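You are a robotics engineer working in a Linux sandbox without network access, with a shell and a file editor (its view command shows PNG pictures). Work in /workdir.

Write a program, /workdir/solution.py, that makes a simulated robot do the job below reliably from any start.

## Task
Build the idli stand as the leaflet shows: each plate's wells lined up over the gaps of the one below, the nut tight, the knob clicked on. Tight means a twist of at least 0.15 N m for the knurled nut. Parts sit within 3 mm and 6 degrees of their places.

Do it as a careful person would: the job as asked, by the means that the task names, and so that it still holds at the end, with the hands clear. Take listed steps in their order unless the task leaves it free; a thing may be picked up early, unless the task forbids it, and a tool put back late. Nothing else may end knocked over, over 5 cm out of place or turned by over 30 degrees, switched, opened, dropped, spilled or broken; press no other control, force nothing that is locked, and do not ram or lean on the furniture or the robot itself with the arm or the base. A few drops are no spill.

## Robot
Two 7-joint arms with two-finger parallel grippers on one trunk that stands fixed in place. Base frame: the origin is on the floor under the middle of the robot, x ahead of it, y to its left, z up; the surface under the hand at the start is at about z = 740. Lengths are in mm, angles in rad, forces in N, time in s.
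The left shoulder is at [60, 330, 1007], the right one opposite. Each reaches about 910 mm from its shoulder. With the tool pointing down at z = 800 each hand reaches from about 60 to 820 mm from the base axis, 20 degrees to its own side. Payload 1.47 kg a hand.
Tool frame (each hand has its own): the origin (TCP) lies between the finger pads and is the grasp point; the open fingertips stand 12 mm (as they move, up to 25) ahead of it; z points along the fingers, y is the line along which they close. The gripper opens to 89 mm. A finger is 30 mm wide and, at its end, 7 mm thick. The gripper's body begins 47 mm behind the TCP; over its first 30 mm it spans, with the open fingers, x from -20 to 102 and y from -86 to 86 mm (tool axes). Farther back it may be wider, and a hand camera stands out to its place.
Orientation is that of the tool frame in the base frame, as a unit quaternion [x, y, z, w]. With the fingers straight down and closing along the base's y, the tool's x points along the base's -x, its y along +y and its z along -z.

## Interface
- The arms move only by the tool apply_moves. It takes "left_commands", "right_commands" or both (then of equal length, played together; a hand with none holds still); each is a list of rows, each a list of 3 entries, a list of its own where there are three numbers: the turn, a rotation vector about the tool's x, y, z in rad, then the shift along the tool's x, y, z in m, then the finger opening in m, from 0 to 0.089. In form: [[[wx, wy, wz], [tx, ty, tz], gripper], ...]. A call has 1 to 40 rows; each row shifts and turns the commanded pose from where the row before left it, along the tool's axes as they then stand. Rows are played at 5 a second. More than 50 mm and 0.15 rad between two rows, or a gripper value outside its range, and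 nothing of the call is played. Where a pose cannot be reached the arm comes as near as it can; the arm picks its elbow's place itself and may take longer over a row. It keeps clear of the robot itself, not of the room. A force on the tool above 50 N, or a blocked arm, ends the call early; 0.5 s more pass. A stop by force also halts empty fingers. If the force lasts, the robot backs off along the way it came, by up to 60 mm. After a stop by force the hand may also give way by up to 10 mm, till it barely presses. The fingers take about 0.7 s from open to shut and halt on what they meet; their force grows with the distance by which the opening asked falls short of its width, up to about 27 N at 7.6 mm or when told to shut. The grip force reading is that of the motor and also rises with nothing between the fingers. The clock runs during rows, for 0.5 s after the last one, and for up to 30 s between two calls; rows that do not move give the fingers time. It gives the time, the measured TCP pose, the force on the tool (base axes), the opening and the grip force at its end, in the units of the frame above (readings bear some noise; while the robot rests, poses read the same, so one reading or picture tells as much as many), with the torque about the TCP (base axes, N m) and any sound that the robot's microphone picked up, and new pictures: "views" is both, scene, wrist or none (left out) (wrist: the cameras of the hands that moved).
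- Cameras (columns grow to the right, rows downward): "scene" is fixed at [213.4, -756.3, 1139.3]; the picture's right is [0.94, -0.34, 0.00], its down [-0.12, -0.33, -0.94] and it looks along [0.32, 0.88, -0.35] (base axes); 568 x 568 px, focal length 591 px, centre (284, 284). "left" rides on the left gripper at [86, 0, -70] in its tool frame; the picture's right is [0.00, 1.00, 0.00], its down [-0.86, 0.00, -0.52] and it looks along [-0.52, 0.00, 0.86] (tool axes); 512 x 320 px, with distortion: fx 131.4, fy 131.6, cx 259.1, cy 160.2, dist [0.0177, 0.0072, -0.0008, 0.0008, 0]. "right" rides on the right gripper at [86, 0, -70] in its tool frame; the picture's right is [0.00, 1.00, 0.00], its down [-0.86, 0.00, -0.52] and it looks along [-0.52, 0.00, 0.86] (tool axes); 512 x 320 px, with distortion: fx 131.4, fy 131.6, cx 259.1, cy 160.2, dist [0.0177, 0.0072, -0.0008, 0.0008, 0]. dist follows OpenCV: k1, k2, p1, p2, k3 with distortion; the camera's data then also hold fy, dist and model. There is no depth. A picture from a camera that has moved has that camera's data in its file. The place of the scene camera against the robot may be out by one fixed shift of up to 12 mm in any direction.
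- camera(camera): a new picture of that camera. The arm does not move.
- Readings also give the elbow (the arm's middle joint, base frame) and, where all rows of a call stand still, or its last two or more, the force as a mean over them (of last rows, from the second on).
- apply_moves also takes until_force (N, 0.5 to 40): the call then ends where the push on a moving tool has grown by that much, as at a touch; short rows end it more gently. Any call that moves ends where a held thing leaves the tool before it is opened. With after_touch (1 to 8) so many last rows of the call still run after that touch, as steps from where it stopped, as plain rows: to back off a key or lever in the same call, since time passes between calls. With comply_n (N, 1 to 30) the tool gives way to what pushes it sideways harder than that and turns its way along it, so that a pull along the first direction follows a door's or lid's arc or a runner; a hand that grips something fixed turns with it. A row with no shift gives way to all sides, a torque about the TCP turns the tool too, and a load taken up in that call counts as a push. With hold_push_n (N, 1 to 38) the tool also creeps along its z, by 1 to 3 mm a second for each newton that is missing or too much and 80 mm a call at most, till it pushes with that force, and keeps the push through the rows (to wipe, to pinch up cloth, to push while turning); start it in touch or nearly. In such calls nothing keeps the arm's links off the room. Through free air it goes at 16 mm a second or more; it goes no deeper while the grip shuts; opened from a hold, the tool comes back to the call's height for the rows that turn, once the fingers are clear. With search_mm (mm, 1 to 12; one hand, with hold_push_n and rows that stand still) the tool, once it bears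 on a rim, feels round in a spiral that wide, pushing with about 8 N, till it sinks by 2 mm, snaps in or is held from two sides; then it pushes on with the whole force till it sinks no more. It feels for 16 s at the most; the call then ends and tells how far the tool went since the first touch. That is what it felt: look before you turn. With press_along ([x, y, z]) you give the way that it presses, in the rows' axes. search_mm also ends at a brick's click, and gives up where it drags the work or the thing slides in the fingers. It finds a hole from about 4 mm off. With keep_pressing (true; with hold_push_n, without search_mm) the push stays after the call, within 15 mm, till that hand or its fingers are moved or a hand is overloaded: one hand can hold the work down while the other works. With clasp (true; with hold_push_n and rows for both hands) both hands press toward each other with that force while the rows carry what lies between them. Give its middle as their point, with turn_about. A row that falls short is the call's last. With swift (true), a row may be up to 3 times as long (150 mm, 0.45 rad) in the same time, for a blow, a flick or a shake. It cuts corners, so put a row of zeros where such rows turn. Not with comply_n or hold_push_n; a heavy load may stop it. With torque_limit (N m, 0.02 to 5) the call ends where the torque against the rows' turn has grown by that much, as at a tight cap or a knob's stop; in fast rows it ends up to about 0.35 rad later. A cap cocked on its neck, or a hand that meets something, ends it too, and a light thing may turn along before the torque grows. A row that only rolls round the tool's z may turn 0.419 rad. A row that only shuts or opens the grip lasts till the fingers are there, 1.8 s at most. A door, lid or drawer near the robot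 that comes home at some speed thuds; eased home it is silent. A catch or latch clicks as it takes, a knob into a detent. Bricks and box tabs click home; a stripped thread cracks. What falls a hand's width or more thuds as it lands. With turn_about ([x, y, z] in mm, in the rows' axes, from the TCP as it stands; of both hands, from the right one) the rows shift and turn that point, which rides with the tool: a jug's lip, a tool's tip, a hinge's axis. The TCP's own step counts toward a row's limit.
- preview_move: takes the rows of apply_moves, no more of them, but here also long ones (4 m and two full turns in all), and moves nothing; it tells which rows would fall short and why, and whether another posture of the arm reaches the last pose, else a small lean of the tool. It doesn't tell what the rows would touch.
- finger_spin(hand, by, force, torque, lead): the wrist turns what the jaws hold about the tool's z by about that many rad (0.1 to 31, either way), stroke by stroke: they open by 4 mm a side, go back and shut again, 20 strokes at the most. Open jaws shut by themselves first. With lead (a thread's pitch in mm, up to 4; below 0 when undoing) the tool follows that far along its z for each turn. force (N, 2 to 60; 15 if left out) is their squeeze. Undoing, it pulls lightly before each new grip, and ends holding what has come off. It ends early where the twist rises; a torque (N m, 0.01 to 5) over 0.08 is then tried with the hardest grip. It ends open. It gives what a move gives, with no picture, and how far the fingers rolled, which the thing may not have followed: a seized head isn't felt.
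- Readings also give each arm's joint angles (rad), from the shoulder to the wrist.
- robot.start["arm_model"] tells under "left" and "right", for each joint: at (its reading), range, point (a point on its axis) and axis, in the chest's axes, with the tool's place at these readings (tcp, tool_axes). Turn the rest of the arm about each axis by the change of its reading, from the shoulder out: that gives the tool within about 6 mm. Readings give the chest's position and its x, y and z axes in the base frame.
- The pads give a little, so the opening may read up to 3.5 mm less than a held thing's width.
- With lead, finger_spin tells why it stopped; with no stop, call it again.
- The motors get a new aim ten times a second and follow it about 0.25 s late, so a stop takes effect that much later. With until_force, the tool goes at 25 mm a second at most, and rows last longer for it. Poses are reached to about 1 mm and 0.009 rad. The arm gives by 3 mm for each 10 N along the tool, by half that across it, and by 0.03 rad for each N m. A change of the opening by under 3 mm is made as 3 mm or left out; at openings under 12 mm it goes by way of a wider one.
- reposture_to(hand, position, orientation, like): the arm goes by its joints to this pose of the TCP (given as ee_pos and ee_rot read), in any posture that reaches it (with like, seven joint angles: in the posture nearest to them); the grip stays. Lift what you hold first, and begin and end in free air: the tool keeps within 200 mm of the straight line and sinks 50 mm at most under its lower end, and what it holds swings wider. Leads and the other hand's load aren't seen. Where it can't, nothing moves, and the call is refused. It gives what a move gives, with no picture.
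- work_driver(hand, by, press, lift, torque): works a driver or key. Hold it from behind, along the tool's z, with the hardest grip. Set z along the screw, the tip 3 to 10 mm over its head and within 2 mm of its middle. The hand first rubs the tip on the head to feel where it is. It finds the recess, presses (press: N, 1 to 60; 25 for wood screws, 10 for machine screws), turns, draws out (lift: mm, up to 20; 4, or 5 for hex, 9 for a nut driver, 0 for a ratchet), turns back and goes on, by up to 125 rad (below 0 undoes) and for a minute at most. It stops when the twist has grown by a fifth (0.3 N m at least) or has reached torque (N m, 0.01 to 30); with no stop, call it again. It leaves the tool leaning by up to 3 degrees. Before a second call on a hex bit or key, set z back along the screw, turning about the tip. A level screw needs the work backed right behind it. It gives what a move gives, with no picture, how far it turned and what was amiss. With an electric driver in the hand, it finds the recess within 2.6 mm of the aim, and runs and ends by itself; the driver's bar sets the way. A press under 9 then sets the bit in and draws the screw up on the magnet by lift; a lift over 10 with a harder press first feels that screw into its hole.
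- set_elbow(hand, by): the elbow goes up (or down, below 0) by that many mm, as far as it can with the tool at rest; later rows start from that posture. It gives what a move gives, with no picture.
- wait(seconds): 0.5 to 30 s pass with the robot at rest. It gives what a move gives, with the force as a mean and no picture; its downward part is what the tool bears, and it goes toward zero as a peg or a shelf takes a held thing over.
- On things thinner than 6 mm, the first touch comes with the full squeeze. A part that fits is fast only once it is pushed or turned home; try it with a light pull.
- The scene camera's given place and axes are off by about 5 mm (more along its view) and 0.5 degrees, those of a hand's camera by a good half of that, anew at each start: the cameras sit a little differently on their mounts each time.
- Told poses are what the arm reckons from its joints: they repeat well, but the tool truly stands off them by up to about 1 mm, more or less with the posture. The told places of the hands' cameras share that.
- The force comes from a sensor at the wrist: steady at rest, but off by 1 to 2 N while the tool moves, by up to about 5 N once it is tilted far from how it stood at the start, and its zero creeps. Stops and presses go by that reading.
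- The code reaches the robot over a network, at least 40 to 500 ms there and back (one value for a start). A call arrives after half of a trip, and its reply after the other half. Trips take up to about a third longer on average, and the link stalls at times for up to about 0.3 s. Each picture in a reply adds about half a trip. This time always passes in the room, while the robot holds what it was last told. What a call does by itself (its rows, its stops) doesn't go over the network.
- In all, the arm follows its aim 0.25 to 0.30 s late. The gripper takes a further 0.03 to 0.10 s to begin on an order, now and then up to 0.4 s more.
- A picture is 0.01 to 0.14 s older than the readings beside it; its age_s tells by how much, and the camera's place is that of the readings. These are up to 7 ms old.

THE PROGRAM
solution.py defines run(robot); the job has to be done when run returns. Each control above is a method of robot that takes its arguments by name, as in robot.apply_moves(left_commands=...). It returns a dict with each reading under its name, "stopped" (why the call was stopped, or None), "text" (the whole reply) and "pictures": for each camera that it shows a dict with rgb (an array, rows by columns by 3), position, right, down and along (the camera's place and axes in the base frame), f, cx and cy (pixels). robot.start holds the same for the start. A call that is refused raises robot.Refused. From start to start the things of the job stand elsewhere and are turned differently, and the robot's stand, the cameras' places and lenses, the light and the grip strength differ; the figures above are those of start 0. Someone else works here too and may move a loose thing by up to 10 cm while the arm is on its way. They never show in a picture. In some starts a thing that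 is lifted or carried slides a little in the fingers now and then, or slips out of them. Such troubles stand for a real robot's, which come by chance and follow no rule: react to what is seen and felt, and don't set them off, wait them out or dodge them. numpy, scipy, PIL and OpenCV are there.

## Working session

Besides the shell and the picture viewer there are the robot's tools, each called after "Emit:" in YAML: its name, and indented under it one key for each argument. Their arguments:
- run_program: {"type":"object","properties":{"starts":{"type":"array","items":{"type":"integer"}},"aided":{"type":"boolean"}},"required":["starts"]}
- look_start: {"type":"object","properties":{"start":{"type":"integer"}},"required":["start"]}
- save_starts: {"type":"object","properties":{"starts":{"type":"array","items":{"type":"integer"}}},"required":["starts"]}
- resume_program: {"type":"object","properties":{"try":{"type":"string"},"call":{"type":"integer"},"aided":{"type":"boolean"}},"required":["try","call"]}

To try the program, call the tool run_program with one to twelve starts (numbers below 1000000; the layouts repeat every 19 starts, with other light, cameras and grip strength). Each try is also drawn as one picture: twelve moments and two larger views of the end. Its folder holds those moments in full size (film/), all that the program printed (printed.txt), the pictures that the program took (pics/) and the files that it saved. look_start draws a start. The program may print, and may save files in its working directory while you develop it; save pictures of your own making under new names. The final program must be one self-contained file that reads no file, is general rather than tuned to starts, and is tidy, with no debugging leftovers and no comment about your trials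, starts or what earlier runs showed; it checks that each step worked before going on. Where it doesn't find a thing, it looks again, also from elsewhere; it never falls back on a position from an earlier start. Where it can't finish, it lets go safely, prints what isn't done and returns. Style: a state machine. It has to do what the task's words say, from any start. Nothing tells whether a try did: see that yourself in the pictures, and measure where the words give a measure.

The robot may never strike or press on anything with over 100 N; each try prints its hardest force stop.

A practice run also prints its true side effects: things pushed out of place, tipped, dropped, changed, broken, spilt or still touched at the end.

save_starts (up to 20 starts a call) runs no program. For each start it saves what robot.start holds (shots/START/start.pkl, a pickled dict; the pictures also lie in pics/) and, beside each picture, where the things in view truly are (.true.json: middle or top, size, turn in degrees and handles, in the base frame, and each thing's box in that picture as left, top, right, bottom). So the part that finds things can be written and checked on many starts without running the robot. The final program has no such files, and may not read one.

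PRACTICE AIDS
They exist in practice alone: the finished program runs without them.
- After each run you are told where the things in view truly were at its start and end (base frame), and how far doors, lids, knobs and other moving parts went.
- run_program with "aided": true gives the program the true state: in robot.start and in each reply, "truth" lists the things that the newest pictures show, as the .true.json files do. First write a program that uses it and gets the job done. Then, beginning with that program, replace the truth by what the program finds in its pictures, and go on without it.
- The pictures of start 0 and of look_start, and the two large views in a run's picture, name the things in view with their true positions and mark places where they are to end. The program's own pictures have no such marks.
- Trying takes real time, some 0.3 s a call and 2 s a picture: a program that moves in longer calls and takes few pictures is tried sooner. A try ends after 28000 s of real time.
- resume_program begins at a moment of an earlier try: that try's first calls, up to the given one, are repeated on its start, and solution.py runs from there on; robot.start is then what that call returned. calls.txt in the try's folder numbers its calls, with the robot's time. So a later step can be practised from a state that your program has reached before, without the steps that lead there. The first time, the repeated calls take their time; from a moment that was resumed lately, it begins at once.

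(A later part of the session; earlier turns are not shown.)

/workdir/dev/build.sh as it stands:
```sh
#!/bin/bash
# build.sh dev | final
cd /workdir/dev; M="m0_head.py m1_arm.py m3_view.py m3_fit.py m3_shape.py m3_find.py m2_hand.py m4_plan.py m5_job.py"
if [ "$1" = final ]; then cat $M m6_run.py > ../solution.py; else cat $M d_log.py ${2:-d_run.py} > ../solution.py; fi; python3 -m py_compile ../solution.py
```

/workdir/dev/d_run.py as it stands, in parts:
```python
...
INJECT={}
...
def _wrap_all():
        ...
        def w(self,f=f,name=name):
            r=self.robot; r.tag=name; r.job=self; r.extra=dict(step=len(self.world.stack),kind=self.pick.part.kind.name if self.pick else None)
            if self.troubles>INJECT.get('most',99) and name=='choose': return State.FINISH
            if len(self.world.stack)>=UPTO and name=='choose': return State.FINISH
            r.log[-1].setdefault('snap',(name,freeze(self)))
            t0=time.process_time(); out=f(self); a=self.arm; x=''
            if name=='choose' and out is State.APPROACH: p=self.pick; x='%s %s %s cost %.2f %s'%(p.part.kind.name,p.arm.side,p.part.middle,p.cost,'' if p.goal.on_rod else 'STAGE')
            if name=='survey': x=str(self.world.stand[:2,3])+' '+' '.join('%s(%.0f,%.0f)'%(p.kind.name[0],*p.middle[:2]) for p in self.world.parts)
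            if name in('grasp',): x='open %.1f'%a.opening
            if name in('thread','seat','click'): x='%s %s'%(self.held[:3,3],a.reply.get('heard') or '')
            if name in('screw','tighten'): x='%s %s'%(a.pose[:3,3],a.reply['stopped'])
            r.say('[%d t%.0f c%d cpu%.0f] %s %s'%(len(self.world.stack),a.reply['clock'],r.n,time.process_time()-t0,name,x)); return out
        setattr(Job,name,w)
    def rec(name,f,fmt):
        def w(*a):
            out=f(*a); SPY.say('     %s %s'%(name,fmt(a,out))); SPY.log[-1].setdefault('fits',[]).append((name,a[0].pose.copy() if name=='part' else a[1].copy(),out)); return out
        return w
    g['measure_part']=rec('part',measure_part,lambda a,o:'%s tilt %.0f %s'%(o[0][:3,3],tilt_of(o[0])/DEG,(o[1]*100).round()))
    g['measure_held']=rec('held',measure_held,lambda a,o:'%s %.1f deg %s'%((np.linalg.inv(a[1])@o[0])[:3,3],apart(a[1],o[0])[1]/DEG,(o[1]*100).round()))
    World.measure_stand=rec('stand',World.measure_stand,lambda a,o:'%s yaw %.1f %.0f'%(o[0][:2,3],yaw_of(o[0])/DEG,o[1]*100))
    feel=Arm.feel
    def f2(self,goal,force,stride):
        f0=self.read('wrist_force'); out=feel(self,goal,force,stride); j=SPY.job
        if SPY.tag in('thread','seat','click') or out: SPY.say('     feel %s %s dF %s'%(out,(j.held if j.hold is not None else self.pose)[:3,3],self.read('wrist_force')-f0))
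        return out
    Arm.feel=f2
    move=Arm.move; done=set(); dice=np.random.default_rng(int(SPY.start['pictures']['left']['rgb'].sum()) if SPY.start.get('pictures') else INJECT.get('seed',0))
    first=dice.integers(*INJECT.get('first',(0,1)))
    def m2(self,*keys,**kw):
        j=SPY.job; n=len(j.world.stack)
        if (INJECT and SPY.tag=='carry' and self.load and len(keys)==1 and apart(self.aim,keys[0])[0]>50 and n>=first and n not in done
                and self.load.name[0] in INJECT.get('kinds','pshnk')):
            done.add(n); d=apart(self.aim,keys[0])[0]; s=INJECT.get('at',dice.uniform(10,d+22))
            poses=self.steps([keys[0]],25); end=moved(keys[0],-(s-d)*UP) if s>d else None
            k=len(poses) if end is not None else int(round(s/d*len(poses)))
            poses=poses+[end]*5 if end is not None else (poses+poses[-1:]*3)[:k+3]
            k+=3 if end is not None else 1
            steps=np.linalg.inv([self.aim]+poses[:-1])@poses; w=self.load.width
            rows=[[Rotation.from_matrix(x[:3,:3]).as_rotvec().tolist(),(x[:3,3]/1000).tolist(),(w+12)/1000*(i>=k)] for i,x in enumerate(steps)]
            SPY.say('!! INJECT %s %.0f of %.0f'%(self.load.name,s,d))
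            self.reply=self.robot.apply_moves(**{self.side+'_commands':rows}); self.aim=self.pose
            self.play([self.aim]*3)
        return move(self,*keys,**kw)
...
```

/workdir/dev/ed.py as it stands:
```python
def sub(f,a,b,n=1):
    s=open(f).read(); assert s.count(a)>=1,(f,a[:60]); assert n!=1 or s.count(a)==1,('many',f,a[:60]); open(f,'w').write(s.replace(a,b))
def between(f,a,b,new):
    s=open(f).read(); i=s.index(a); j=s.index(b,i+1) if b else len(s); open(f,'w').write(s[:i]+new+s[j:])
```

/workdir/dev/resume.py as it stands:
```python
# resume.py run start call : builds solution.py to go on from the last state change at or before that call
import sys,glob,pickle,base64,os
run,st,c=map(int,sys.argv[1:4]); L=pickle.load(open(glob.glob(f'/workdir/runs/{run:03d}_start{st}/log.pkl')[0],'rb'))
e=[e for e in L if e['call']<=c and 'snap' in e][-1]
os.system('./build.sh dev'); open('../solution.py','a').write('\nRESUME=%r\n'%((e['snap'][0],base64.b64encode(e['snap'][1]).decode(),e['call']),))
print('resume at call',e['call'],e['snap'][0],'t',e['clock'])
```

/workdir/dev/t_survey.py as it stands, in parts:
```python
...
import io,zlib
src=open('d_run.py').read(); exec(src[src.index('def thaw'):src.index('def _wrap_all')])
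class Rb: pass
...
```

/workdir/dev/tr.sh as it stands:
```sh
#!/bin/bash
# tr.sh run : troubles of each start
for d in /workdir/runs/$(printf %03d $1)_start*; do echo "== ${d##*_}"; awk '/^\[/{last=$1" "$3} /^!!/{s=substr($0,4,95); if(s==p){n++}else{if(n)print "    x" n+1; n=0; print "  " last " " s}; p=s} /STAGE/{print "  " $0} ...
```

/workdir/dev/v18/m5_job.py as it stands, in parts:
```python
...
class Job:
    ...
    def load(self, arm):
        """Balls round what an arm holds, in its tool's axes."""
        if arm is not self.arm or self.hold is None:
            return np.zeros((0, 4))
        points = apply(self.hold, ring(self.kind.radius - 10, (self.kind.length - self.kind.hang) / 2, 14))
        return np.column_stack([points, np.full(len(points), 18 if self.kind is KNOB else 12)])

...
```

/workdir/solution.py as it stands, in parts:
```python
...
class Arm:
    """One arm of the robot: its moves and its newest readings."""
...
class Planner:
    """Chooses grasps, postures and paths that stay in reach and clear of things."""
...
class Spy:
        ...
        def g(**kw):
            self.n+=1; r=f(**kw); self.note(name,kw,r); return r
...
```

```bash
cd /workdir/dev; python3 - <<'E'
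import pickle
L=pickle.load(open('/workdir/runs/023_start105/log.pkl','rb'))
for e in L[:4]: print(e['call'],e['name'],e['clock'],e['left_ee_pos'],e['left_opening'],e['left_gripper_force'],e['left_wrist_force'],e.get('stopped'))
L=pickle.load(open('/workdir/runs/022_start105/log.pkl','rb'))
for e in L:
  if e['call'] in (0,300,301,302,303,325,326): print(e['call'],e['name'],e['clock'],e['left_ee_pos'],e['left_opening'],e['left_gripper_force'],e['left_wrist_force'],e.get('stopped'))
E
diff <(head -325 ../runs/022_start105/calls.txt) <(head -325 ../runs/023_start105/calls.txt) | head -12
```

```text
0 start 791.0 [661.9, 7.6, 953.2] 0.0 22.8 [0.3, 0.0, -0.9] None
326 apply_moves 792.8 [661.9, 7.6, 953.2] 33.8 0.0 [0.5, -0.1, -1.0] None
327 apply_moves 795.2 [649.5, 41.1, 1000.6] 33.8 0.0 [0.6, 0.0, -1.2] None
328 apply_moves 798.0 [647.7, 40.2, 918.6] 33.8 0.0 [0.5, -0.3, -0.9] None
0 start 578.1 [648.9, 23.6, 989.3] 33.8 0.0 [0.2, 0.2, -0.8] None
300 apply_moves 730.0 [502.0, 377.1, 790.5] 33.8 0.1 [0.7, 0.1, -0.4] None
301 apply_moves 731.5 [502.0, 377.2, 790.9] 19.8 28.1 [0.6, 0.2, 0.9] None
302 apply_moves 733.3 [501.8, 376.8, 800.3] 19.8 27.7 [0.6, 0.2, -1.9] None
303 apply_moves 735.1 [502.4, 377.3, 845.3] 19.8 27.7 [0.7, 0.2, -1.5] None
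325 apply_moves 798.3 [661.3, 6.4, 871.2] 19.8 27.8 [0.5, -0.1, -1.3] None
326 apply_moves 800.2 [661.3, 6.4, 871.2] 33.8 0.0 [0.4, -0.1, -1.3] None
302,325c302,325
< 302 733.3 s apply_moves
< 303 735.1 s apply_moves
< 304 742.2 s apply_moves
< 305 743.6 s apply_moves
< 306 747.0 s apply_moves
< 307 749.2 s apply_moves
< 308 751.0 s apply_moves
< 309 752.7 s apply_moves
< 310 754.3 s apply_moves
< 311 759.0 s apply_moves
< 312 763.6 s apply_moves
```

```bash
cd /workdir/dev; cat > /tmp/e8.py <<'E'
import sys; sys.path.insert(0,'.')
from ed import *
sub('d_run.py',"    feel=Arm.feel\n","""    among=Planner.choose_among
    def a2(self,parts,busy):
        return among(self,[p for p in parts if p.overturned and INJECT.get('flip')] or parts,busy)
    Planner.choose_among=a2
    feel=Arm.feel
""")
sub('d_run.py',"if name in('grasp',):","if name in('grasp','pinch'):")
sub('d_run.py',"if SPY.tag in('thread','seat','click') or out:","if SPY.tag in('thread','seat','click','pinch') or out:")
E
python3 /tmp/e8.py; python3 resume.py 21 105 229; echo "UPTO=7; INJECT=dict(most=1,kinds='',flip=1)" >> ../solution.py
```

```text
resume at call 228 survey t 578.1
```

Emit:
resume_program:
  try: "021_start105"
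  call: 228
  aided: true

```text
start 105: the program ran to its end; ended at 944 s after 157 calls; force stops 0; side effects: none; picture: runs/024_start105/film.png
truly, at the start (base frame, mm): idli stand foot middle [661.0, 5.0, 832.0], turned -10.0 degrees; idli plate middle [500.0, 374.0, 759.0], turned 174.0 degrees; brass spacer middle [627.0, 408.0, 755.0], turned -118.0 degrees; idli plate middle [543.0, 189.0, 759.0], turned 165.0 degrees; brass spacer middle [685.0, 150.0, 759.0], turned 90.0 degrees; idli plate middle [697.0, 275.0, 759.0], turned 130.0 degrees; brass spacer middle [761.0, 146.0, 757.0], turned 94.0 degrees; idli plate middle [543.0, -169.0, 759.0], turned -170.0 degrees; brass spacer middle [685.0, -130.0, 759.0], turned 90.0 degrees; idli plate middle [543.0, -341.0, 759.0], turned 115.0 degrees; brass spacer middle [685.0, -380.0, 759.0], turned 90.0 degrees; drip hood middle [697.0, -255.0, 759.0], turned 90.0 degrees; knurled nut middle [849.0, -344.0, 746.0], turned -110.0 degrees; black lifting knob middle [737.0, -373.0, 764.0], turned 42.0 degrees; striped tea towel middle [166.0, 780.0, 987.0], its own corners [[307.0, 787.0, 862.0], [32.0, 793.0, 861.0], [32.0, 771.0, 870.0], [305.0, 775.0, 869.0]], 6% lying open; folded orange t-shirt middle [635.0, -794.0, 771.0], turned -89.0 degrees
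truly, at the end (base frame, mm): idli stand foot middle [661.0, 4.0, 832.0], turned -10.0 degrees; idli plate middle [500.0, 374.0, 759.0], turned 174.0 degrees; brass spacer middle [627.0, 408.0, 755.0], turned -118.0 degrees; idli plate middle [661.0, 5.0, 767.0], turned 164.0 degrees; idli plate middle [661.0, 5.0, 839.0], turned -16.0 degrees; brass spacer middle [761.0, 146.0, 757.0], turned 94.0 degrees; idli plate middle [662.0, 4.0, 791.0], turned -136.0 degrees; idli plate middle [662.0, 4.0, 815.0], turned 164.0 degrees; brass spacer middle [661.0, 4.0, 831.0], turned 104.0 degrees; drip hood middle [697.0, -255.0, 759.0], turned 90.0 degrees; knurled nut middle [849.0, -344.0, 746.0], turned -110.0 degrees; black lifting knob middle [737.0, -373.0, 764.0], turned 42.0 degrees; plate board middle [620.0, 275.0, 749.0], turned -90.0 degrees; hood board middle [620.0, -255.0, 749.0], turned -90.0 degrees
Not done: spacer (step 8), plate (step 9
```

```bash
cd /workdir/dev; cat ../runs/024_start105/trace.txt | cut -c1-170
```

```text
     stand [662.4   3.4] yaw 14.1 65
     stand [663.    3.5] yaw 14.2 60
[6 t678 c281 cpu12] survey [662.4   3.4] h(697,-255) p(580,180) p(500,373) s(762,145) s(627,407) k(739,-375) n(852,-346)
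[6 t678 c281 cpu1] choose plate right [579.6 180.1 760.5] cost 0.89 
     part [580.8 179.8 760.4] tilt 179 [49. 54.]
[6 t703 c287 cpu1] approach 
[6 t703 c287 cpu1] choose plate right [580.8 179.7 754.9] cost 0.78 STAGE
     part [581.7 179.3 761.1] tilt 179 [66. 54.]
     part [581.6 179.3 761.1] tilt 179 [67. 53. 50.]
[6 t723 c295 cpu1] approach 
     feel True [484.1 218.5 778.7] dF [0.3 0.2 0.4]
     feel False [508.  208.6 780.1] dF [-0.3 -0.1 -0.8]
[6 t740 c300 cpu0] pinch open 2.7
[6 t756 c304 cpu0] set_down 
     stand [662.    3.8] yaw 14.2 62
     stand [662.5   4. ] yaw 14.2 60
[6 t858 c355 cpu13] survey [662.    3.8] h(698,-254) p(545,-170) p(500,373) s(627,407) s(762,145) n(852,-345) k(738,-375)
[6 t858 c355 cpu1] choose plate right [ 544.7 -170.3  758.5] cost 0.89 
     part [ 544.8 -170.5  757. ] tilt 1 [70. 63.]
     part [ 544.6 -170.4  757.2] tilt 0 [68. 64. 59.]
[6 t886 c362 cpu1] approach 
     held [ 0.  -0.   0.1] 0.6 deg [56.]
[6 t897 c367 cpu0] grasp open 20.9
     held [ 0. -0.  0.] 0.2 deg [58.]
     held [ 0.   0.  -0.1] 0.3 deg [56.]
     stand [662.8   3.4] yaw 14.1 63
[6 t906 c370 cpu1] carry 
     feel False [662.    4.3 917.3] dF [-0.1 -0.3 -0.2]
[6 t918 c375 cpu0] thread [662.    4.3 917.3] 
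     feel False [661.8   4.2 886.6] dF [0.  0.2 0.2]
     feel False [662.1   3.4 844.4] dF [ 0.   0.3 -0.1]
     feel True [662.1   4.  837.4] dF [ 0.  -0.3  1.3]
     held [0. 0. 0.] 0.2 deg [54.]
[6 t931 c379 cpu0] seat [662.1   4.  837.4] 
     stand [662.8   3.9] yaw -166.3 62
[7 t935 c381 cpu0] release 
!! Not done: spacer (step 8), plate (step 9), spacer (step 10), hood (step 11), nut (step 12), knob (step 13)
[7 t944 c385 cpu0] finish 
```

```bash
cd /workdir/dev; cat > /tmp/e9.py <<'E'
import sys; sys.path.insert(0,'.')
from ed import *
sub('d_run.py',"    def m2(self,*keys,**kw):","    if 'count' in INJECT: g['UPTO']=first+INJECT['count']\n    def m2(self,*keys,**kw):")
E
python3 /tmp/e9.py; ./build.sh dev; echo "INJECT=dict(first=(1,8),most=4,count=4)" >> ../solution.py
```

```text
(no output)
```

Emit:
run_program:
  starts: [114,115,116,117,118,120,121,122,124,125,126,127]
  aided: true

```text
start 114: the program ran to its end; ended at 1607 s after 745 calls; force stops 0; side effects: none; picture: runs/025_start114/film.png
truly, at the start (base frame, mm): idli stand foot middle [568.0, 110.0, 832.0], turned -73.0 degrees; idli plate middle [443.0, 461.0, 759.0], turned 100.0 degrees; brass spacer middle [636.0, 512.0, 755.0], turned 145.0 degrees; idli plate middle [443.0, 289.0, 759.0], turned 165.0 degrees; brass spacer middle [585.0, 250.0, 759.0], turned 90.0 degrees; idli plate middle [597.0, 375.0, 759.0], turned 130.0 degrees; brass spacer middle [645.0, 250.0, 759.0], turned 90.0 degrees; idli plate middle [443.0, -69.0, 759.0], turned -170.0 degrees; brass spacer middle [585.0, -30.0, 759.0], turned 90.0 degrees; idli plate middle [443.0, -241.0, 759.0], turned 115.0 degrees; brass spacer middle [565.0, -286.0, 755.0], turned -50.0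 degrees; drip hood middle [597.0, -155.0, 759.0], turned 90.0 degrees; knurled nut middle [645.0, -30.0, 755.0], turned 90.0 degrees; black lifting knob middle [645.0, -280.0, 764.0], turned 90.0 degrees; hood board middle [520.0, -155.0, 749.0], turned -90.0 degrees; plate board middle [520.0, 375.0, 749.0], turned -90.0 degrees
truly, at the end (base frame, mm): idli stand foot middle [569.0, 110.0, 832.0], turned -73.0 degrees; idli plate middle [569.0, 110.0, 839.0], turned 124.0 degrees; idli plate middle [568.0, 110.0, 767.0], turned 165.0 degrees; idli plate middle [569.0, 110.0, 815.0], turned 170.0 degrees; brass spacer middle [569.0, 110.0, 855.0], turned 97.0 degrees; idli plate middle [569.0, 109.0, 791.0], turned -136.0 degrees; idli plate middle [569.0, 109.0, 863.0], turned -56.0 degrees; brass spacer middle [569.0, -287.0, 755.0], turned -51.0 degrees; drip hood middle [602.0, -157.0, 759.0], turned 89.0 degrees; knurled nut middle [652.0, -33.0, 755.0], turned 89.0 degrees; black lifting knob middle [649.0, -283.0, 764.0], turned 89.0 degrees; plate board middle [520.0, 375.0, 749.0], turned -90.0 degrees; folded orange t-shirt middle [535.0, -694.0, 771.0], turned -89.0 degrees; folded white t-shirt middle [545.0, -690.0, 750.0], turned -91.0 degrees
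Not done: spacer (step 10), hood (step 1

start 115: the program ran to its end; ended at 1700 s after 832 calls; force stops 0; side effects: none; picture: runs/025_start115/film.png
truly, at the start (base frame, mm): idli stand foot middle [482.0, 54.0, 832.0], turned -116.0 degrees; idli plate middle [393.0, 411.0, 759.0], turned 100.0 degrees; brass spacer middle [500.0, 459.0, 755.0], turned 169.0 degrees; idli plate middle [393.0, 239.0, 759.0], turned 165.0 degrees; brass spacer middle [535.0, 200.0, 759.0], turned 90.0 degrees; idli plate middle [547.0, 325.0, 759.0], turned 130.0 degrees; brass spacer middle [595.0, 200.0, 759.0], turned 90.0 degrees; idli plate middle [375.0, -124.0, 759.0], turned -170.0 degrees; brass spacer middle [517.0, -84.0, 759.0], turned 90.0 degrees; idli plate middle [376.0, -296.0, 759.0], turned 115.0 degrees; brass spacer middle [519.0, -334.0, 759.0], turned 90.0 degrees; drip hood middle [530.0, -209.0, 759.0], turned 90.0 degrees; knurled nut middle [577.0, -84.0, 755.0], turned 90.0 degrees; black lifting knob middle [579.0, -334.0, 764.0], turned 90.0 degrees; hood board middle [453.0, -209.0, 749.0], turned -90.0 degrees; plate board middle [470.0, 325.0, 749.0], turned -90.0 degrees
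truly, at the end (base frame, mm): idli stand foot middle [484.0, 54.0, 832.0], turned -116.0 degrees; idli plate middle [484.0, 53.0, 863.0], turned -75.0 degrees; brass spacer middle [484.0, 54.0, 855.0], turned 131.0 degrees; idli plate middle [484.0, 54.0, 767.0], turned 165.0 degrees; idli plate middle [484.0, 53.0, 815.0], turned 162.0 degrees; brass spacer middle [526.0, 110.0, 746.0], turned 22.0 degrees; idli plate middle [484.0, 53.0, 791.0], turned -135.0 degrees; idli plate middle [484.0, 54.0, 839.0], turned -135.0 degrees; drip hood middle [530.0, -209.0, 759.0], turned 90.0 degrees; knurled nut middle [577.0, -84.0, 755.0], turned 90.0 degrees; black lifting knob middle [579.0, -334.0, 764.0], turned 90.0 degrees; plate board middle [472.0, 326.0, 749.0], turned -90.0 degrees; folded orange t-shirt middle [485.0, -745.0, 771.0], turned -89.0 degrees; folded white t-shirt middle [495.0, -741.0, 750.0], turned -91.0 degrees; red napkin middle [628.0, 626.0, 755.0], its own corners [[659.0, 660.0, 741.0], [709.0, 610.0, 741.0], [672.0, 548.0, 741.0], [536.0, 702.0, 741.0]], 32% lying open; hood board middle [453.0, -209.0, 749.0], turned -90.0 degrees
Not done: spacer (step 10), hood (step 1

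start 116: the program ran to its end; ended at 1093 s after 542 calls; force stops 0; side effects: none; picture: runs/025_start116/film.png
truly, at the start (base frame, mm): idli stand foot middle [589.0, 219.0, 832.0], turned -81.0 degrees; idli plate middle [493.0, 561.0, 759.0], turned 100.0 degrees; brass spacer middle [714.0, 605.0, 755.0], turned -167.0 degrees; idli plate middle [493.0, 389.0, 759.0], turned 165.0 degrees; brass spacer middle [658.0, 346.0, 755.0], turned 154.0 degrees; idli plate middle [647.0, 475.0, 759.0], turned 130.0 degrees; brass spacer middle [695.0, 350.0, 759.0], turned 90.0 degrees; idli plate middle [493.0, 31.0, 759.0], turned -170.0 degrees; brass spacer middle [635.0, 70.0, 759.0], turned 90.0 degrees; idli plate middle [493.0, -141.0, 759.0], turned 115.0 degrees; brass spacer middle [660.0, -163.0, 755.0], turned 66.0 degrees; drip hood middle [647.0, -55.0, 759.0], turned 90.0 degrees; knurled nut middle [695.0, 70.0, 755.0], turned 90.0 degrees; black lifting knob middle [718.0, -178.0, 764.0], turned -13.0 degrees; plate board middle [570.0, 475.0, 749.0], turned -90.0 degrees; hood board middle [570.0, -55.0, 749.0], turned -90.0 degrees
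truly, at the end (base frame, mm): idli stand foot middle [592.0, 218.0, 832.0], turned -80.0 degrees; idli plate middle [592.0, 219.0, 839.0], turned 125.0 degrees; idli plate middle [592.0, 218.0, 791.0], turned 136.0 degrees; idli plate middle [592.0, 219.0, 815.0], turned 64.0 degrees; idli plate middle [592.0, 218.0, 767.0], turned -164.0 degrees; idli plate middle [592.0, 218.0, 863.0], turned 66.0 degrees; brass spacer middle [660.0, -163.0, 755.0], turned 66.0 degrees; drip hood middle [647.0, -55.0, 759.0], turned 90.0 degrees; knurled nut middle [695.0, 70.0, 755.0], turned 90.0 degrees; black lifting knob middle [718.0, -178.0, 764.0], turned -13.0 degrees; plate board middle [570.0, 475.0, 749.0], turned -90.0 degrees; folded orange t-shirt middle [585.0, -595.0, 771.0], turned -89.0 degrees; folded white t-shirt middle [595.0, -591.0, 750.0], turned -91.0 degrees
Not done: spacer (step 10), hood (step 1

start 117: the program ran to its end; ended at 1222 s after 529 calls; force stops 0; side effects: none; picture: runs/025_start117/film.png
truly, at the start (base frame, mm): idli stand foot middle [633.0, 64.0, 832.0], turned 90.0 degrees; idli plate middle [543.0, 411.0, 759.0], turned 100.0 degrees; brass spacer middle [714.0, 465.0, 755.0], turned -105.0 degrees; idli plate middle [543.0, 239.0, 759.0], turned 165.0 degrees; brass spacer middle [690.0, 184.0, 757.0], turned 35.0 degrees; idli plate middle [697.0, 325.0, 759.0], turned 130.0 degrees; brass spacer middle [745.0, 200.0, 759.0], turned 90.0 degrees; idli plate middle [542.0, -125.0, 759.0], turned -170.0 degrees; brass spacer middle [881.0, -223.0, 746.0], turned -89.0 degrees; idli plate middle [543.0, -297.0, 759.0], turned 115.0 degrees; brass spacer middle [683.0, -317.0, 755.0],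 turned -149.0 degrees; drip hood middle [696.0, -210.0, 759.0], turned 90.0 degrees; knurled nut middle [744.0, -85.0, 755.0], turned 90.0 degrees; black lifting knob middle [745.0, -335.0, 764.0], turned 90.0 degrees; hood board middle [619.0, -211.0, 749.0], turned -90.0 degrees; plate board middle [620.0, 325.0, 749.0], turned -90.0 degrees
truly, at the end (base frame, mm): idli stand foot middle [635.0, 64.0, 832.0], turned 90.0 degrees; idli plate middle [541.0, 429.0, 759.0], turned 104.0 degrees; brass spacer middle [708.0, 495.0, 755.0], turned -101.0 degrees; idli plate middle [553.0, 258.0, 759.0], turned 170.0 degrees; idli plate middle [635.0, 64.0, 791.0], turned 120.0 degrees; brass spacer middle [613.0, 278.0, 767.0], turned 84.0 degrees; idli plate middle [634.0, 63.0, 767.0], turned -179.0 degrees; brass spacer middle [881.0, -223.0, 746.0], turned -89.0 degrees; idli plate middle [635.0, 63.0, 815.0], turned 180.0 degrees; brass spacer middle [635.0, 64.0, 808.0], turned 148.0 degrees; drip hood middle [696.0, -210.0, 759.0], turned 90.0 degrees; knurled nut middle [744.0, -85.0, 755.0], turned 90.0 degrees; black lifting knob middle [735.0, -307.0, 764.0], turned 90.0 degrees; plate board middle [624.0, 349.0, 749.0], turned -86.0 degrees
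Not done: spacer (step 6), plate (step 7

start 118: the program ran to its end; ended at 1061 s after 505 calls; force stops 0; side effects: none; picture: runs/025_start118/film.png
truly, at the start (base frame, mm): idli stand foot middle [571.0, 112.0, 832.0], turned -103.0 degrees; idli plate middle [493.0, 461.0, 759.0], turned 100.0 degrees; brass spacer middle [672.0, 535.0, 755.0], turned 15.0 degrees; idli plate middle [493.0, 289.0, 759.0], turned 165.0 degrees; brass spacer middle [635.0, 250.0, 759.0], turned 90.0 degrees; idli plate middle [647.0, 375.0, 759.0], turned 130.0 degrees; brass spacer middle [695.0, 250.0, 759.0], turned 90.0 degrees; idli plate middle [486.0, -71.0, 759.0], turned -171.0 degrees; brass spacer middle [628.0, -34.0, 759.0], turned 89.0 degrees; idli plate middle [482.0, -243.0, 759.0], turned 114.0 degrees; brass spacer middle [748.0, -197.0, 746.0], turned 180.0 degrees; drip hood middle [638.0, -160.0, 759.0], turned 89.0 degrees; knurled nut middle [805.0, -170.0, 746.0], turned -10.0 degrees; black lifting knob middle [675.0, -267.0, 764.0], turned 43.0 degrees; hood board middle [561.0, -158.0, 749.0], turned -91.0 degrees; plate board middle [570.0, 375.0, 749.0], turned -90.0 degrees
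truly, at the end (base frame, mm): idli stand foot middle [571.0, 109.0, 832.0], turned -103.0 degrees; idli plate middle [571.0, 108.0, 839.0], turned 16.0 degrees; brass spacer middle [672.0, 535.0, 755.0], turned 15.0 degrees; idli plate middle [570.0, 109.0, 791.0], turned 135.0 degrees; idli plate middle [548.0, 291.0, 759.0], turned -71.0 degrees; idli plate middle [571.0, 109.0, 767.0], turned -164.0 degrees; idli plate middle [571.0, 108.0, 815.0], turned 75.0 degrees; brass spacer middle [748.0, -197.0, 746.0], turned 180.0 degrees; drip hood middle [638.0, -160.0, 759.0], turned 89.0 degrees; knurled nut middle [805.0, -170.0, 746.0], turned -10.0 degrees; black lifting knob middle [675.0, -267.0, 764.0], turned 43.0 degrees; plate board middle [570.0, 375.0, 749.0], turned -90.0 degrees; folded orange t-shirt middle [585.0, -694.0, 771.0], turned -89.0 degrees; folded white t-shirt middle [595.0, -690.0, 750.0], turned -91.0 degrees
Not done: spacer (step 8), plate (step 9

start 120: the program ran to its end; ended at 1034 s after 498 calls; force stops 0; side effects: none; picture: runs/025_start120/film.png
truly, at the start (base frame, mm): idli stand foot middle [542.0, 146.0, 832.0], turned 87.0 degrees; idli plate middle [404.0, 566.0, 758.0], turned 9.0 degrees; brass spacer middle [573.0, 585.0, 755.0], turned 9.0 degrees; idli plate middle [443.0, 339.0, 759.0], turned 165.0 degrees; brass spacer middle [608.0, 293.0, 755.0], turned -41.0 degrees; idli plate middle [597.0, 425.0, 759.0], turned 130.0 degrees; brass spacer middle [645.0, 300.0, 759.0], turned 90.0 degrees; idli plate middle [437.0, -17.0, 759.0], turned -171.0 degrees; brass spacer middle [638.0, 31.0, 755.0], turned 44.0 degrees; idli plate middle [434.0, -189.0, 759.0], turned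 114.0 degrees; brass spacer middle [575.0, -231.0, 759.0], turned 89.0 degrees; drip hood middle [589.0, -106.0, 759.0], turned 89.0 degrees; knurled nut middle [705.0, -141.0, 746.0], turned -15.0 degrees; black lifting knob middle [685.0, -236.0, 755.0], turned 102.0 degrees; plate board middle [520.0, 425.0, 749.0], turned -90.0 degrees; hood board middle [512.0, -104.0, 749.0], turned -91.0 degrees
truly, at the end (base frame, mm): idli stand foot middle [540.0, 144.0, 832.0], turned 87.0 degrees; idli plate middle [486.0, 294.0, 759.0], turned 66.0 degrees; idli plate middle [539.0, 144.0, 791.0], turned 148.0 degrees; brass spacer middle [608.0, 293.0, 755.0], turned -41.0 degrees; idli plate middle [539.0, 145.0, 839.0], turned 152.0 degrees; brass spacer middle [539.0, 145.0, 855.0], turned 83.0 degrees; idli plate middle [539.0, 145.0, 767.0], turned -151.0 degrees; idli plate middle [540.0, 144.0, 815.0], turned 91.0 degrees; drip hood middle [589.0, -106.0, 759.0], turned 89.0 degrees; knurled nut middle [705.0, -141.0, 746.0], turned -15.0 degrees; black lifting knob middle [685.0, -236.0, 755.0], turned 102.0 degrees; plate board middle [520.0, 425.0, 749.0], turned -90.0 degrees; idli stand leaflet middle [812.0, 184.0, 873.0], turned -90.0 degrees; hood board middle [512.0, -104.0, 749.0], turned -91.0 degrees
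Not done: plate (step 9), spacer (step 1

start 121: the program ran to its end; ended at 1331 s after 546 calls; force stops 0; side effects: none; picture: runs/025_start121/film.png
truly, at the start (base frame, mm): idli stand foot middle [524.0, 162.0, 832.0], turned -92.0 degrees; idli plate middle [443.0, 511.0, 759.0], turned 100.0 degrees; brass spacer middle [633.0, 577.0, 755.0], turned -11.0 degrees; idli plate middle [443.0, 339.0, 759.0], turned 165.0 degrees; brass spacer middle [585.0, 300.0, 759.0], turned 90.0 degrees; idli plate middle [597.0, 425.0, 759.0], turned 130.0 degrees; brass spacer middle [645.0, 300.0, 759.0], turned 90.0 degrees; idli plate middle [443.0, -19.0, 759.0], turned -170.0 degrees; brass spacer middle [585.0, 20.0, 759.0], turned 90.0 degrees; idli plate middle [443.0, -191.0, 759.0], turned 115.0 degrees; brass spacer middle [585.0, -230.0, 759.0], turned 90.0 degrees; drip hood middle [597.0, -105.0, 759.0], turned 90.0 degrees; knurled nut middle [645.0, 20.0, 755.0], turned 90.0 degrees; black lifting knob middle [692.0, -218.0, 755.0], turned 122.0 degrees; hood board middle [520.0, -105.0, 749.0], turned -90.0 degrees; plate board middle [520.0, 425.0, 749.0], turned -90.0 degrees
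truly, at the end (base frame, mm): idli stand foot middle [528.0, 168.0, 832.0], turned -91.0 degrees; idli plate middle [448.0, 523.0, 759.0], turned 105.0 degrees; brass spacer middle [528.0, 169.0, 832.0], turned -22.0 degrees; idli plate middle [528.0, 168.0, 791.0], turned 134.0 degrees; idli plate middle [528.0, 168.0, 815.0], turned 74.0 degrees; brass spacer middle [666.0, 328.0, 759.0], turned 94.0 degrees; idli plate middle [528.0, 168.0, 767.0], turned -165.0 degrees; idli plate middle [443.0, -191.0, 759.0], turned 115.0 degrees; brass spacer middle [446.0, 1.0, 758.0], turned 164.0 degrees; drip hood middle [597.0, -105.0, 759.0], turned 90.0 degrees; knurled nut middle [645.0, 20.0, 755.0], turned 90.0 degrees; black lifting knob middle [692.0, -218.0, 755.0], turned 122.0 degrees; plate board middle [532.0, 443.0, 749.0], turned -85.0 degrees; folded orange t-shirt middle [535.0, -644.0, 771.0], turned -89.0 degrees; folded white t-shirt middle [545.0, -640.0, 750.0], turned -91.0 degrees
Not done: plate (step 7), spacer (step 8

start 122: the program ran to its end; ended at 1049 s after 506 calls; force stops 0; side effects: none; picture: runs/025_start122/film.png
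truly, at the start (base frame, mm): idli stand foot middle [599.0, 114.0, 832.0], turned -94.0 degrees; idli plate middle [446.0, 481.0, 759.0], turned -104.0 degrees; brass spacer middle [667.0, 537.0, 755.0], turned -131.0 degrees; idli plate middle [493.0, 289.0, 759.0], turned 165.0 degrees; brass spacer middle [635.0, 250.0, 759.0], turned 90.0 degrees; idli plate middle [647.0, 375.0, 759.0], turned 130.0 degrees; brass spacer middle [695.0, 250.0, 759.0], turned 90.0 degrees; idli plate middle [493.0, -69.0, 759.0], turned -170.0 degrees; brass spacer middle [635.0, -30.0, 759.0], turned 90.0 degrees; idli plate middle [493.0, -241.0, 759.0], turned 115.0 degrees; brass spacer middle [651.0, -278.0, 758.0], turned 36.0 degrees; drip hood middle [647.0, -155.0, 759.0], turned 90.0 degrees; knurled nut middle [691.0, -18.0, 755.0], turned 121.0 degrees; black lifting knob middle [803.0, -283.0, 755.0], turned 176.0 degrees; hood board middle [570.0, -155.0, 749.0], turned -90.0 degrees; plate board middle [570.0, 375.0, 749.0], turned -90.0 degrees
truly, at the end (base frame, mm): idli stand foot middle [603.0, 114.0, 832.0], turned -93.0 degrees; idli plate middle [603.0, 114.0, 815.0], turned 178.0 degrees; idli plate middle [603.0, 113.0, 791.0], turned 122.0 degrees; idli plate middle [647.0, 375.0, 759.0], turned 130.0 degrees; brass spacer middle [671.0, 117.0, 746.0], turned 53.0 degrees; idli plate middle [603.0, 113.0, 767.0], turned -178.0 degrees; brass spacer middle [645.0, -26.0, 760.0], turned 100.0 degrees; idli plate middle [603.0, 114.0, 839.0], turned 117.0 degrees; drip hood middle [647.0, -155.0, 759.0], turned 90.0 degrees; knurled nut middle [691.0, -18.0, 755.0], turned 121.0 degrees; black lifting knob middle [803.0, -283.0, 755.0], turned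 176.0 degrees; plate board middle [570.0, 375.0, 749.0], turned -90.0 degrees; folded orange t-shirt middle [585.0, -694.0, 771.0], turned -89.0 degrees; folded white t-shirt middle [595.0, -690.0, 750.0], turned -91.0 degrees
Not done: spacer (step 8), plate (step 9

start 124: the program ran to its end; ended at 1498 s after 713 calls; force stops 0; side effects: none; picture: runs/025_start124/film.png
truly, at the start (base frame, mm): idli stand foot middle [661.0, 4.0, 832.0], turned -10.0 degrees; idli plate middle [500.0, 374.0, 759.0], turned 174.0 degrees; brass spacer middle [627.0, 408.0, 755.0], turned -118.0 degrees; idli plate middle [543.0, 189.0, 759.0], turned 165.0 degrees; brass spacer middle [685.0, 150.0, 759.0], turned 90.0 degrees; idli plate middle [697.0, 275.0, 759.0], turned 130.0 degrees; brass spacer middle [761.0, 146.0, 757.0], turned 94.0 degrees; idli plate middle [543.0, -169.0, 759.0], turned -170.0 degrees; brass spacer middle [685.0, -130.0, 759.0], turned 90.0 degrees; idli plate middle [543.0, -341.0, 759.0], turned 115.0 degrees; brass spacer middle [685.0, -380.0, 759.0], turned 90.0 degrees; drip hood middle [697.0, -255.0, 759.0], turned 90.0 degrees; knurled nut middle [849.0, -344.0, 746.0], turned -110.0 degrees; black lifting knob middle [737.0, -373.0, 764.0], turned 42.0 degrees; hood board middle [620.0, -255.0, 749.0], turned -90.0 degrees; plate board middle [620.0, 275.0, 749.0], turned -90.0 degrees
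truly, at the end (base frame, mm): idli stand foot middle [661.0, 5.0, 832.0], turned -10.0 degrees; idli plate middle [492.0, 418.0, 759.0], turned 175.0 degrees; idli plate middle [660.0, 5.0, 767.0], turned 165.0 degrees; idli plate middle [661.0, 5.0, 839.0], turned -14.0 degrees; brass spacer middle [779.0, 107.0, 749.0], turned 166.0 degrees; idli plate middle [660.0, 5.0, 791.0], turned -136.0 degrees; idli plate middle [661.0, 4.0, 815.0], turned 165.0 degrees; brass spacer middle [651.0, -63.0, 746.0], turned 24.0 degrees; drip hood middle [697.0, -255.0, 759.0], turned 90.0 degrees; knurled nut middle [849.0, -344.0, 746.0], turned -110.0 degrees; black lifting knob middle [737.0, -373.0, 764.0], turned 42.0 degrees; plate board middle [614.0, 323.0, 749.0], turned -89.0 degrees; hood board middle [620.0, -255.0, 749.0], turned -90.0 degrees
Not done: spacer (step 8), plate (step 9

start 125: the program ran to its end; ended at 1084 s after 515 calls; force stops 0; side effects: none; picture: runs/025_start125/film.png
truly, at the start (base frame, mm): idli stand foot middle [615.0, 106.0, 832.0], turned -99.0 degrees; idli plate middle [543.0, 461.0, 759.0], turned 100.0 degrees; brass spacer middle [730.0, 509.0, 755.0], turned 94.0 degrees; idli plate middle [543.0, 289.0, 759.0], turned 165.0 degrees; brass spacer middle [685.0, 250.0, 759.0], turned 90.0 degrees; idli plate middle [697.0, 375.0, 759.0], turned 130.0 degrees; brass spacer middle [745.0, 250.0, 759.0], turned 90.0 degrees; idli plate middle [537.0, -71.0, 759.0], turned -173.0 degrees; brass spacer middle [882.0, -191.0, 746.0], turned 142.0 degrees; idli plate middle [528.0, -243.0, 759.0], turned 112.0 degrees; brass spacer middle [795.0, -275.0, 746.0], turned 115.0 degrees; drip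 hood middle [687.0, -165.0, 759.0], turned 87.0 degrees; knurled nut middle [741.0, -43.0, 755.0], turned 87.0 degrees; black lifting knob middle [728.0, -293.0, 764.0], turned 87.0 degrees; hood board middle [610.0, -161.0, 749.0], turned -93.0 degrees; plate board middle [620.0, 375.0, 749.0], turned -90.0 degrees
truly, at the end (base frame, mm): idli stand foot middle [623.0, 71.0, 832.0], turned -95.0 degrees; idli plate middle [543.0, 461.0, 759.0], turned 100.0 degrees; brass spacer middle [609.0, 117.0, 825.0], turned -155.0 degrees; idli plate middle [624.0, 70.0, 791.0], turned 138.0 degrees; idli plate middle [697.0, 375.0, 759.0], turned 130.0 degrees; brass spacer middle [793.0, 145.0, 746.0], turned 160.0 degrees; idli plate middle [624.0, 70.0, 767.0], turned -162.0 degrees; brass spacer middle [623.0, 70.0, 832.0], turned 159.0 degrees; idli plate middle [624.0, 70.0, 815.0], turned -165.0 degrees; drip hood middle [687.0, -165.0, 759.0], turned 87.0 degrees; knurled nut middle [741.0, -43.0, 755.0], turned 87.0 degrees; black lifting knob middle [728.0, -293.0, 764.0], turned 87.0 degrees; plate board middle [620.0, 375.0, 749.0], turned -90.0 degrees; folded orange t-shirt middle [635.0, -694.0, 771.0], turned -89.0 degrees; folded white t-shirt middle [645.0, -690.0, 750.0], turned -91.0 degrees
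Not done: plate (step 7), spacer (step 8

start 126: the program ran to its end; ended at 1033 s after 481 calls; force stops 0; side effects: none; picture: runs/025_start126/film.png
truly, at the start (base frame, mm): idli stand foot middle [515.0, 114.0, 832.0], turned -75.0 degrees; idli plate middle [393.0, 461.0, 759.0], turned 100.0 degrees; brass spacer middle [577.0, 520.0, 755.0], turned 30.0 degrees; idli plate middle [346.0, 203.0, 756.0], turned 100.0 degrees; brass spacer middle [553.0, 233.0, 755.0], turned 161.0 degrees; idli plate middle [547.0, 375.0, 759.0], turned 130.0 degrees; brass spacer middle [595.0, 250.0, 759.0], turned 90.0 degrees; idli plate middle [393.0, -69.0, 759.0], turned -170.0 degrees; brass spacer middle [535.0, -30.0, 759.0], turned 90.0 degrees; idli plate middle [393.0, -241.0, 759.0], turned 115.0 degrees; brass spacer middle [535.0, -280.0, 759.0], turned 90.0 degrees; drip hood middle [547.0, -155.0, 759.0], turned 90.0 degrees; knurled nut middle [595.0, -30.0, 755.0], turned 90.0 degrees; black lifting knob middle [595.0, -280.0, 764.0], turned 90.0 degrees; hood board middle [470.0, -155.0, 749.0], turned -90.0 degrees; plate board middle [470.0, 375.0, 749.0], turned -90.0 degrees
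truly, at the end (base frame, mm): idli stand foot middle [515.0, 114.0, 832.0], turned -75.0 degrees; idli plate middle [393.0, 461.0, 759.0], turned 100.0 degrees; brass spacer middle [577.0, 520.0, 755.0], turned 30.0 degrees; idli plate middle [515.0, 114.0, 815.0], turned 59.0 degrees; idli plate middle [547.0, 375.0, 759.0], turned 130.0 degrees; brass spacer middle [595.0, 250.0, 759.0], turned 90.0 degrees; idli plate middle [515.0, 113.0, 767.0], turned -180.0 degrees; idli plate middle [516.0, 114.0, 791.0], turned 119.0 degrees; brass spacer middle [515.0, 114.0, 832.0], turned -140.0 degrees; drip hood middle [547.0, -155.0, 759.0], turned 90.0 degrees; knurled nut middle [595.0, -30.0, 755.0], turned 90.0 degrees; black lifting knob middle [595.0, -280.0, 764.0], turned 90.0 degrees; plate board middle [470.0, 375.0, 749.0], turned -90.0 degrees; folded orange t-shirt middle [485.0, -695.0, 771.0], turned -89.0 degrees; folded white t-shirt middle [495.0, -691.0, 750.0], turned -91.0 degrees; red napkin middle [628.0, 676.0, 755.0], its own corners [[659.0, 710.0, 741.0], [709.0, 660.0, 741.0], [672.0, 598.0, 741.0], [536.0, 752.0, 741.0]], 32% lying open
Not done: plate (step 7), spacer (step 8

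start 127: the program ran to its end; ended at 1472 s after 652 calls; force stops 0; side effects: none; picture: runs/025_start127/film.png
truly, at the start (base frame, mm): idli stand foot middle [661.0, 201.0, 832.0], turned -88.0 degrees; idli plate middle [543.0, 561.0, 759.0], turned 100.0 degrees; brass spacer middle [668.0, 634.0, 755.0], turned 157.0 degrees; idli plate middle [478.0, 226.0, 750.0], turned -77.0 degrees; brass spacer middle [688.0, 332.0, 755.0], turned -84.0 degrees; idli plate middle [697.0, 475.0, 759.0], turned 130.0 degrees; brass spacer middle [745.0, 335.0, 758.0], turned 173.0 degrees; idli plate middle [527.0, 29.0, 759.0], turned -170.0 degrees; brass spacer middle [668.0, 69.0, 759.0], turned 90.0 degrees; idli plate middle [528.0, -143.0, 759.0], turned 115.0 degrees; brass spacer middle [652.0, -184.0, 755.0], turned -10.0 degrees; drip hood middle [681.0, -56.0, 759.0], turned 90.0 degrees; knurled nut middle [728.0, 69.0, 755.0], turned 90.0 degrees; black lifting knob middle [789.0, -165.0, 755.0], turned -84.0 degrees; hood board middle [604.0, -57.0, 749.0], turned -90.0 degrees
truly, at the end (base frame, mm): idli stand foot middle [662.0, 202.0, 832.0], turned -88.0 degrees; idli plate middle [545.0, 566.0, 759.0], turned 103.0 degrees; idli plate middle [662.0, 203.0, 767.0], turned -75.0 degrees; brass spacer middle [743.0, 275.0, 749.0], turned -115.0 degrees; idli plate middle [661.0, 202.0, 839.0], turned 105.0 degrees; idli plate middle [662.0, 202.0, 791.0], turned -136.0 degrees; idli plate middle [661.0, 202.0, 815.0], turned 165.0 degrees; brass spacer middle [492.0, 123.0, 746.0], turned 90.0 degrees; drip hood middle [681.0, -56.0, 759.0], turned 90.0 degrees; knurled nut middle [728.0, 69.0, 755.0], turned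 90.0 degrees; black lifting knob middle [789.0, -165.0, 755.0], turned -84.0 degrees; plate board middle [626.0, 484.0, 749.0], turned -87.0 degrees; folded orange t-shirt middle [635.0, -595.0, 771.0], turned -89.0 degrees; folded white t-shirt middle [645.0, -591.0, 750.0], turned -91.0 degrees
Not done: spacer (step 8), plate (step 9
```

```bash
cd /workdir/dev; export OMP_NUM_THREADS=1; python3 t_drop.py 25
```

```text
114 5 c262 spacer 54 of 138 -> [('r61', 'z816', 'tilt8')] seat 825.0 OK
114 6 c385 plate 67 of 158 -> [('r138', 'z771', 'tilt16')] seat 838.0 OK
114 7 c491 spacer 39 of 138 -> [('r59', 'z841', 'tilt8')] seat 849.0 OK
114 8 c593 plate 13 of 158 -> [('r188', 'z759', 'tilt180')] seat 862.0 OK
115 5 c190 spacer 16 of 138 -> [('r66', 'z749', 'tilt16')] seat 825.0 OK
115 6 c297 plate 84 of 158 -> [('r143', 'z750', 'tilt0')] seat 838.0 OK
115 7 c446 spacer 80 of 138 -> [('r33', 'z847', 'tilt1')] seat 849.0 OK
115 8 c556 plate 67 of 158 -> [('r188', 'z759', 'tilt180')] seat 862.0 OK
116 5 c187 spacer 117 of 138 -> [('r90', 'z746', 'tilt180')] seat 825.0 OK
116 6 301 plate 137 of 158 -> no survey
116 7 c346 spacer 77 of 138 -> [('r35', 'z847', 'tilt179')] seat 849.0 OK
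116 8 c447 plate 94 of 158 -> [('r135', 'z783', 'tilt27')] seat 862.0 OK
117 1 c82 spacer 87 of 97 -> [('r192', 'z767', 'tilt1')] seat 777.0 OK
117 2 c195 plate 52 of 158 -> [('r75', 'z774', 'tilt16')] seat 790.0 OK
117 3 c345 spacer 95 of 97 -> [('r216', 'z767', 'tilt1'), ('r66', 'z791', 'tilt172')] seat 801.0 OK
117 4 c451 plate 50 of 158 -> [('r83', 'z782', 'tilt27')] seat 814.0 OK
118 3 c134 spacer 15 of 97 -> [('r40', 'z799', 'tilt1')] seat 801.0 OK
118 4 c232 plate 72 of 158 -> [('r186', 'z759', 'tilt180')] seat 814.0 OK
118 5 c347 spacer 131 of 138 -> [('r86', 'z746', 'tilt0')] seat 825.0 OK
118 6 484 plate 141 of 158 -> no survey
120 5 c181 spacer 40 of 138 -> [('r66', 'z815', 'tilt8')] seat 825.0 OK
120 6 c302 plate 45 of 158 -> [('r124', 'z783', 'tilt27')] seat 838.0 OK
120 7 390 spacer 141 of 138 -> no survey
120 8 c425 plate 40 of 158 -> [('r161', 'z759', 'tilt180')] seat 862.0 
121 2 c104 plate 13 of 158 -> [('r101', 'z764', 'tilt10')] seat 790.0 OK
121 3 187 spacer 112 of 97 -> no survey
121 4 c225 plate 144 of 158 -> [('r81', 'z786', 'tilt30')] seat 814.0 OK
121 5 c439 spacer 143 of 138 -> [('r7', 'z808', 'tilt0'), ('r7', 'z784', 'tilt0'), ('r180', 'z758', 'tilt90')] seat 825.0 OK
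122 1 c65 real grasp: the spacer has left  -> [('r147', 'z760', 'tilt40')] seat 777.0 OK
122 3 c223 spacer 78 of 97 -> [('r70', 'z746', 'tilt0')] seat 801.0 OK
122 4 331 plate 172 of 158 -> no survey
122 5 c371 spacer 31 of 138 -> [('r68', 'z746', 'tilt0'), ('r94', 'z746', 'tilt0')] seat 825.0 OK
122 6 459 plate 124 of 158 -> no survey
124 5 c193 spacer 37 of 138 -> [('r69', 'z746', 'tilt0')] seat 825.0 OK
124 6 c315 plate 70 of 158 -> [('r4', 'z767', 'tilt0'), ('r78', 'z804', 'tilt62'), ('r4', 'z791', 'tilt0')] seat 838.0 OK
124 7 c471 spacer 27 of 138 -> [('r158', 'z749', 'tilt90')] seat 849.0 
125 2 c103 plate 31 of 158 -> [('r105', 'z764', 'tilt8')] seat 790.0 OK
125 3 c212 spacer 56 of 97 -> [('r179', 'z746', 'tilt0')] seat 801.0 OK
125 4 303 plate 175 of 158 -> no survey
125 5 c346 spacer 84 of 138 -> [('r48', 'z824', 'tilt94')] seat 825.0 OK
126 2 c94 plate 132 of 158 -> [('r80', 'z764', 'tilt18')] seat 790.0 OK
126 3 c203 spacer 63 of 97 -> [('r121', 'z755', 'tilt0')] seat 801.0 OK
126 4 c293 plate 36 of 158 -> [('r118', 'z768', 'tilt21')] seat 814.0 OK
126 5 c397 spacer 115 of 138 -> [('r196', 'z755', 'tilt180')] seat 825.0 OK
127 2 c152 real carry: the plate has left t -> [('r154', 'z758', 'tilt9')] seat 790.0 OK
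127 3 c252 spacer 81 of 97 -> [('r108', 'z749', 'tilt90')] seat 801.0 OK
127 4 349 plate 157 of 158 -> no survey
127 5 c402 spacer 16 of 138 -> [('r187', 'z746', 'tilt0')] seat 825.0 OK
127 5 c462 real grasp: the spacer has left  -> [('r430', 'z755', 'tilt0'), ('r187', 'z746', 'tilt0')] seat 825.0 OK
127 6 c563 plate 132 of 158 -> [('r101', 'z788', 'tilt33')] seat 838.0 OK
```

```bash
cd /workdir/dev; ./tr.sh 25 | grep -v "INJECT\|has left the fingers\|Not done" | cut -c1-130
```

```text
== start114
  [5 t695 c318 cpu6] choose spacer left [593.9 165.1 815.2] cost 1.12 STAGE
  [5 t720 c327 cpu4] choose spacer left [593.8 167.2 812.8] cost 2.09 STAGE
  [8 t1376 c642 cpu1] choose plate left [428.7 -12.5 754.9] cost 0.46 STAGE
== start115
  [6 c290 regrip: the plate is not on the rod
  [7 t864 c413 cpu2] choose spacer left [525.  115.  746.5] cost 2.92 STAGE
  [7 c439 regrip: the spacer is not on the rod
  [8 t1237 c608 cpu1] choose plate right [396.6 217.1 755.2] cost 1.09 STAGE
  [8 t1263 c618 cpu1] choose plate left [396.2 217.8 755.9] cost 2.13 STAGE
  [8 t1296 c633 cpu1] choose plate left [396.1 217.3 755.6] cost 2.20 STAGE
  [8 c639 approach: the plate lies awkwardly
  [8 t1427 c702 cpu1] choose plate left [398.5 217.9 755.2] cost 2.20 STAGE
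  [8 t1456 c715 cpu1] choose plate left [395.6 217.9 755.5] cost 2.11 STAGE
  [8 t1479 c726 cpu1] choose plate left [395.5 217.8 755.4] cost 2.10 STAGE
  [8 c737 set_down: the left arm fell short
== start116
  [5 c180 regrip: the spacer is not on the rod
  [5 t501 c238 cpu5] choose spacer right [502.9 190.2 746.5] cost 0.28 STAGE
  [7 c339 regrip: the spacer is not on the rod
  [8 c440 regrip: the plate is not on the rod
== start117
  [1 c75 regrip: the spacer is not on the rod
  [3 c269 approach: the spacer is not where it was seen
  [3 c338 regrip: the spacer is not on the rod
== start118
  [3 c127 regrip: the spacer is not on the rod
  [5 c340 regrip: the spacer is not on the rod
  [5 t822 c397 cpu3] choose spacer left [520.2 179.1 746.5] cost 0.74 STAGE
  [5 t855 c410 cpu2] choose spacer left [520.6 177.6 745. ] cost 0.98 STAGE
== start120
  [5 t526 c242 cpu4] choose spacer left [514.6 205.8 814.8] cost 1.08 STAGE
  [8 t1006 c476 cpu1] choose plate right [486.6 294.7 754.8] cost 1.75 STAGE
  [8 c476 approach: the right arm fell short
  [8 c484 survey: the right arm finds no free way
    x6
  [8 c494 finish: the right arm finds no free way
== start121
  [4 c218 regrip: the plate is not on the rod
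  [5 c308 approach: the spacer is not where it was seen
  [5 c377 seat: the spacer does not go down to its seat
== start122
  [3 c216 regrip: the spacer is not on the rod
== start124
  [7 c391 approach: the spacer is not where it was seen
  [7 c533 choose: no spacer is in sight and in reach
    x3
== start125
  [3 c205 regrip: the spacer is not on the rod
  [5 c339 regrip: the spacer is not on the rod
  [5 t832 c396 cpu2] choose spacer left [621.8 157.3 815.9] cost 1.49 STAGE
  [5 t851 c404 cpu1] choose spacer right [ 878.4 -189.1  746.5] cost 0.55 STAGE
  [5 c422 approach: the spacer is not where it was seen
== start126
  [2 c87 regrip: the plate is not on the rod
  [3 c196 regrip: the spacer is not on the rod
  [5 c390 regrip: the spacer is not on the rod
== start127
  [0 c16 approach: the plate is not where it was seen
  [3 c245 regrip: the spacer is not on the rod
  [6 c556 regrip: the plate is not on the rod
```

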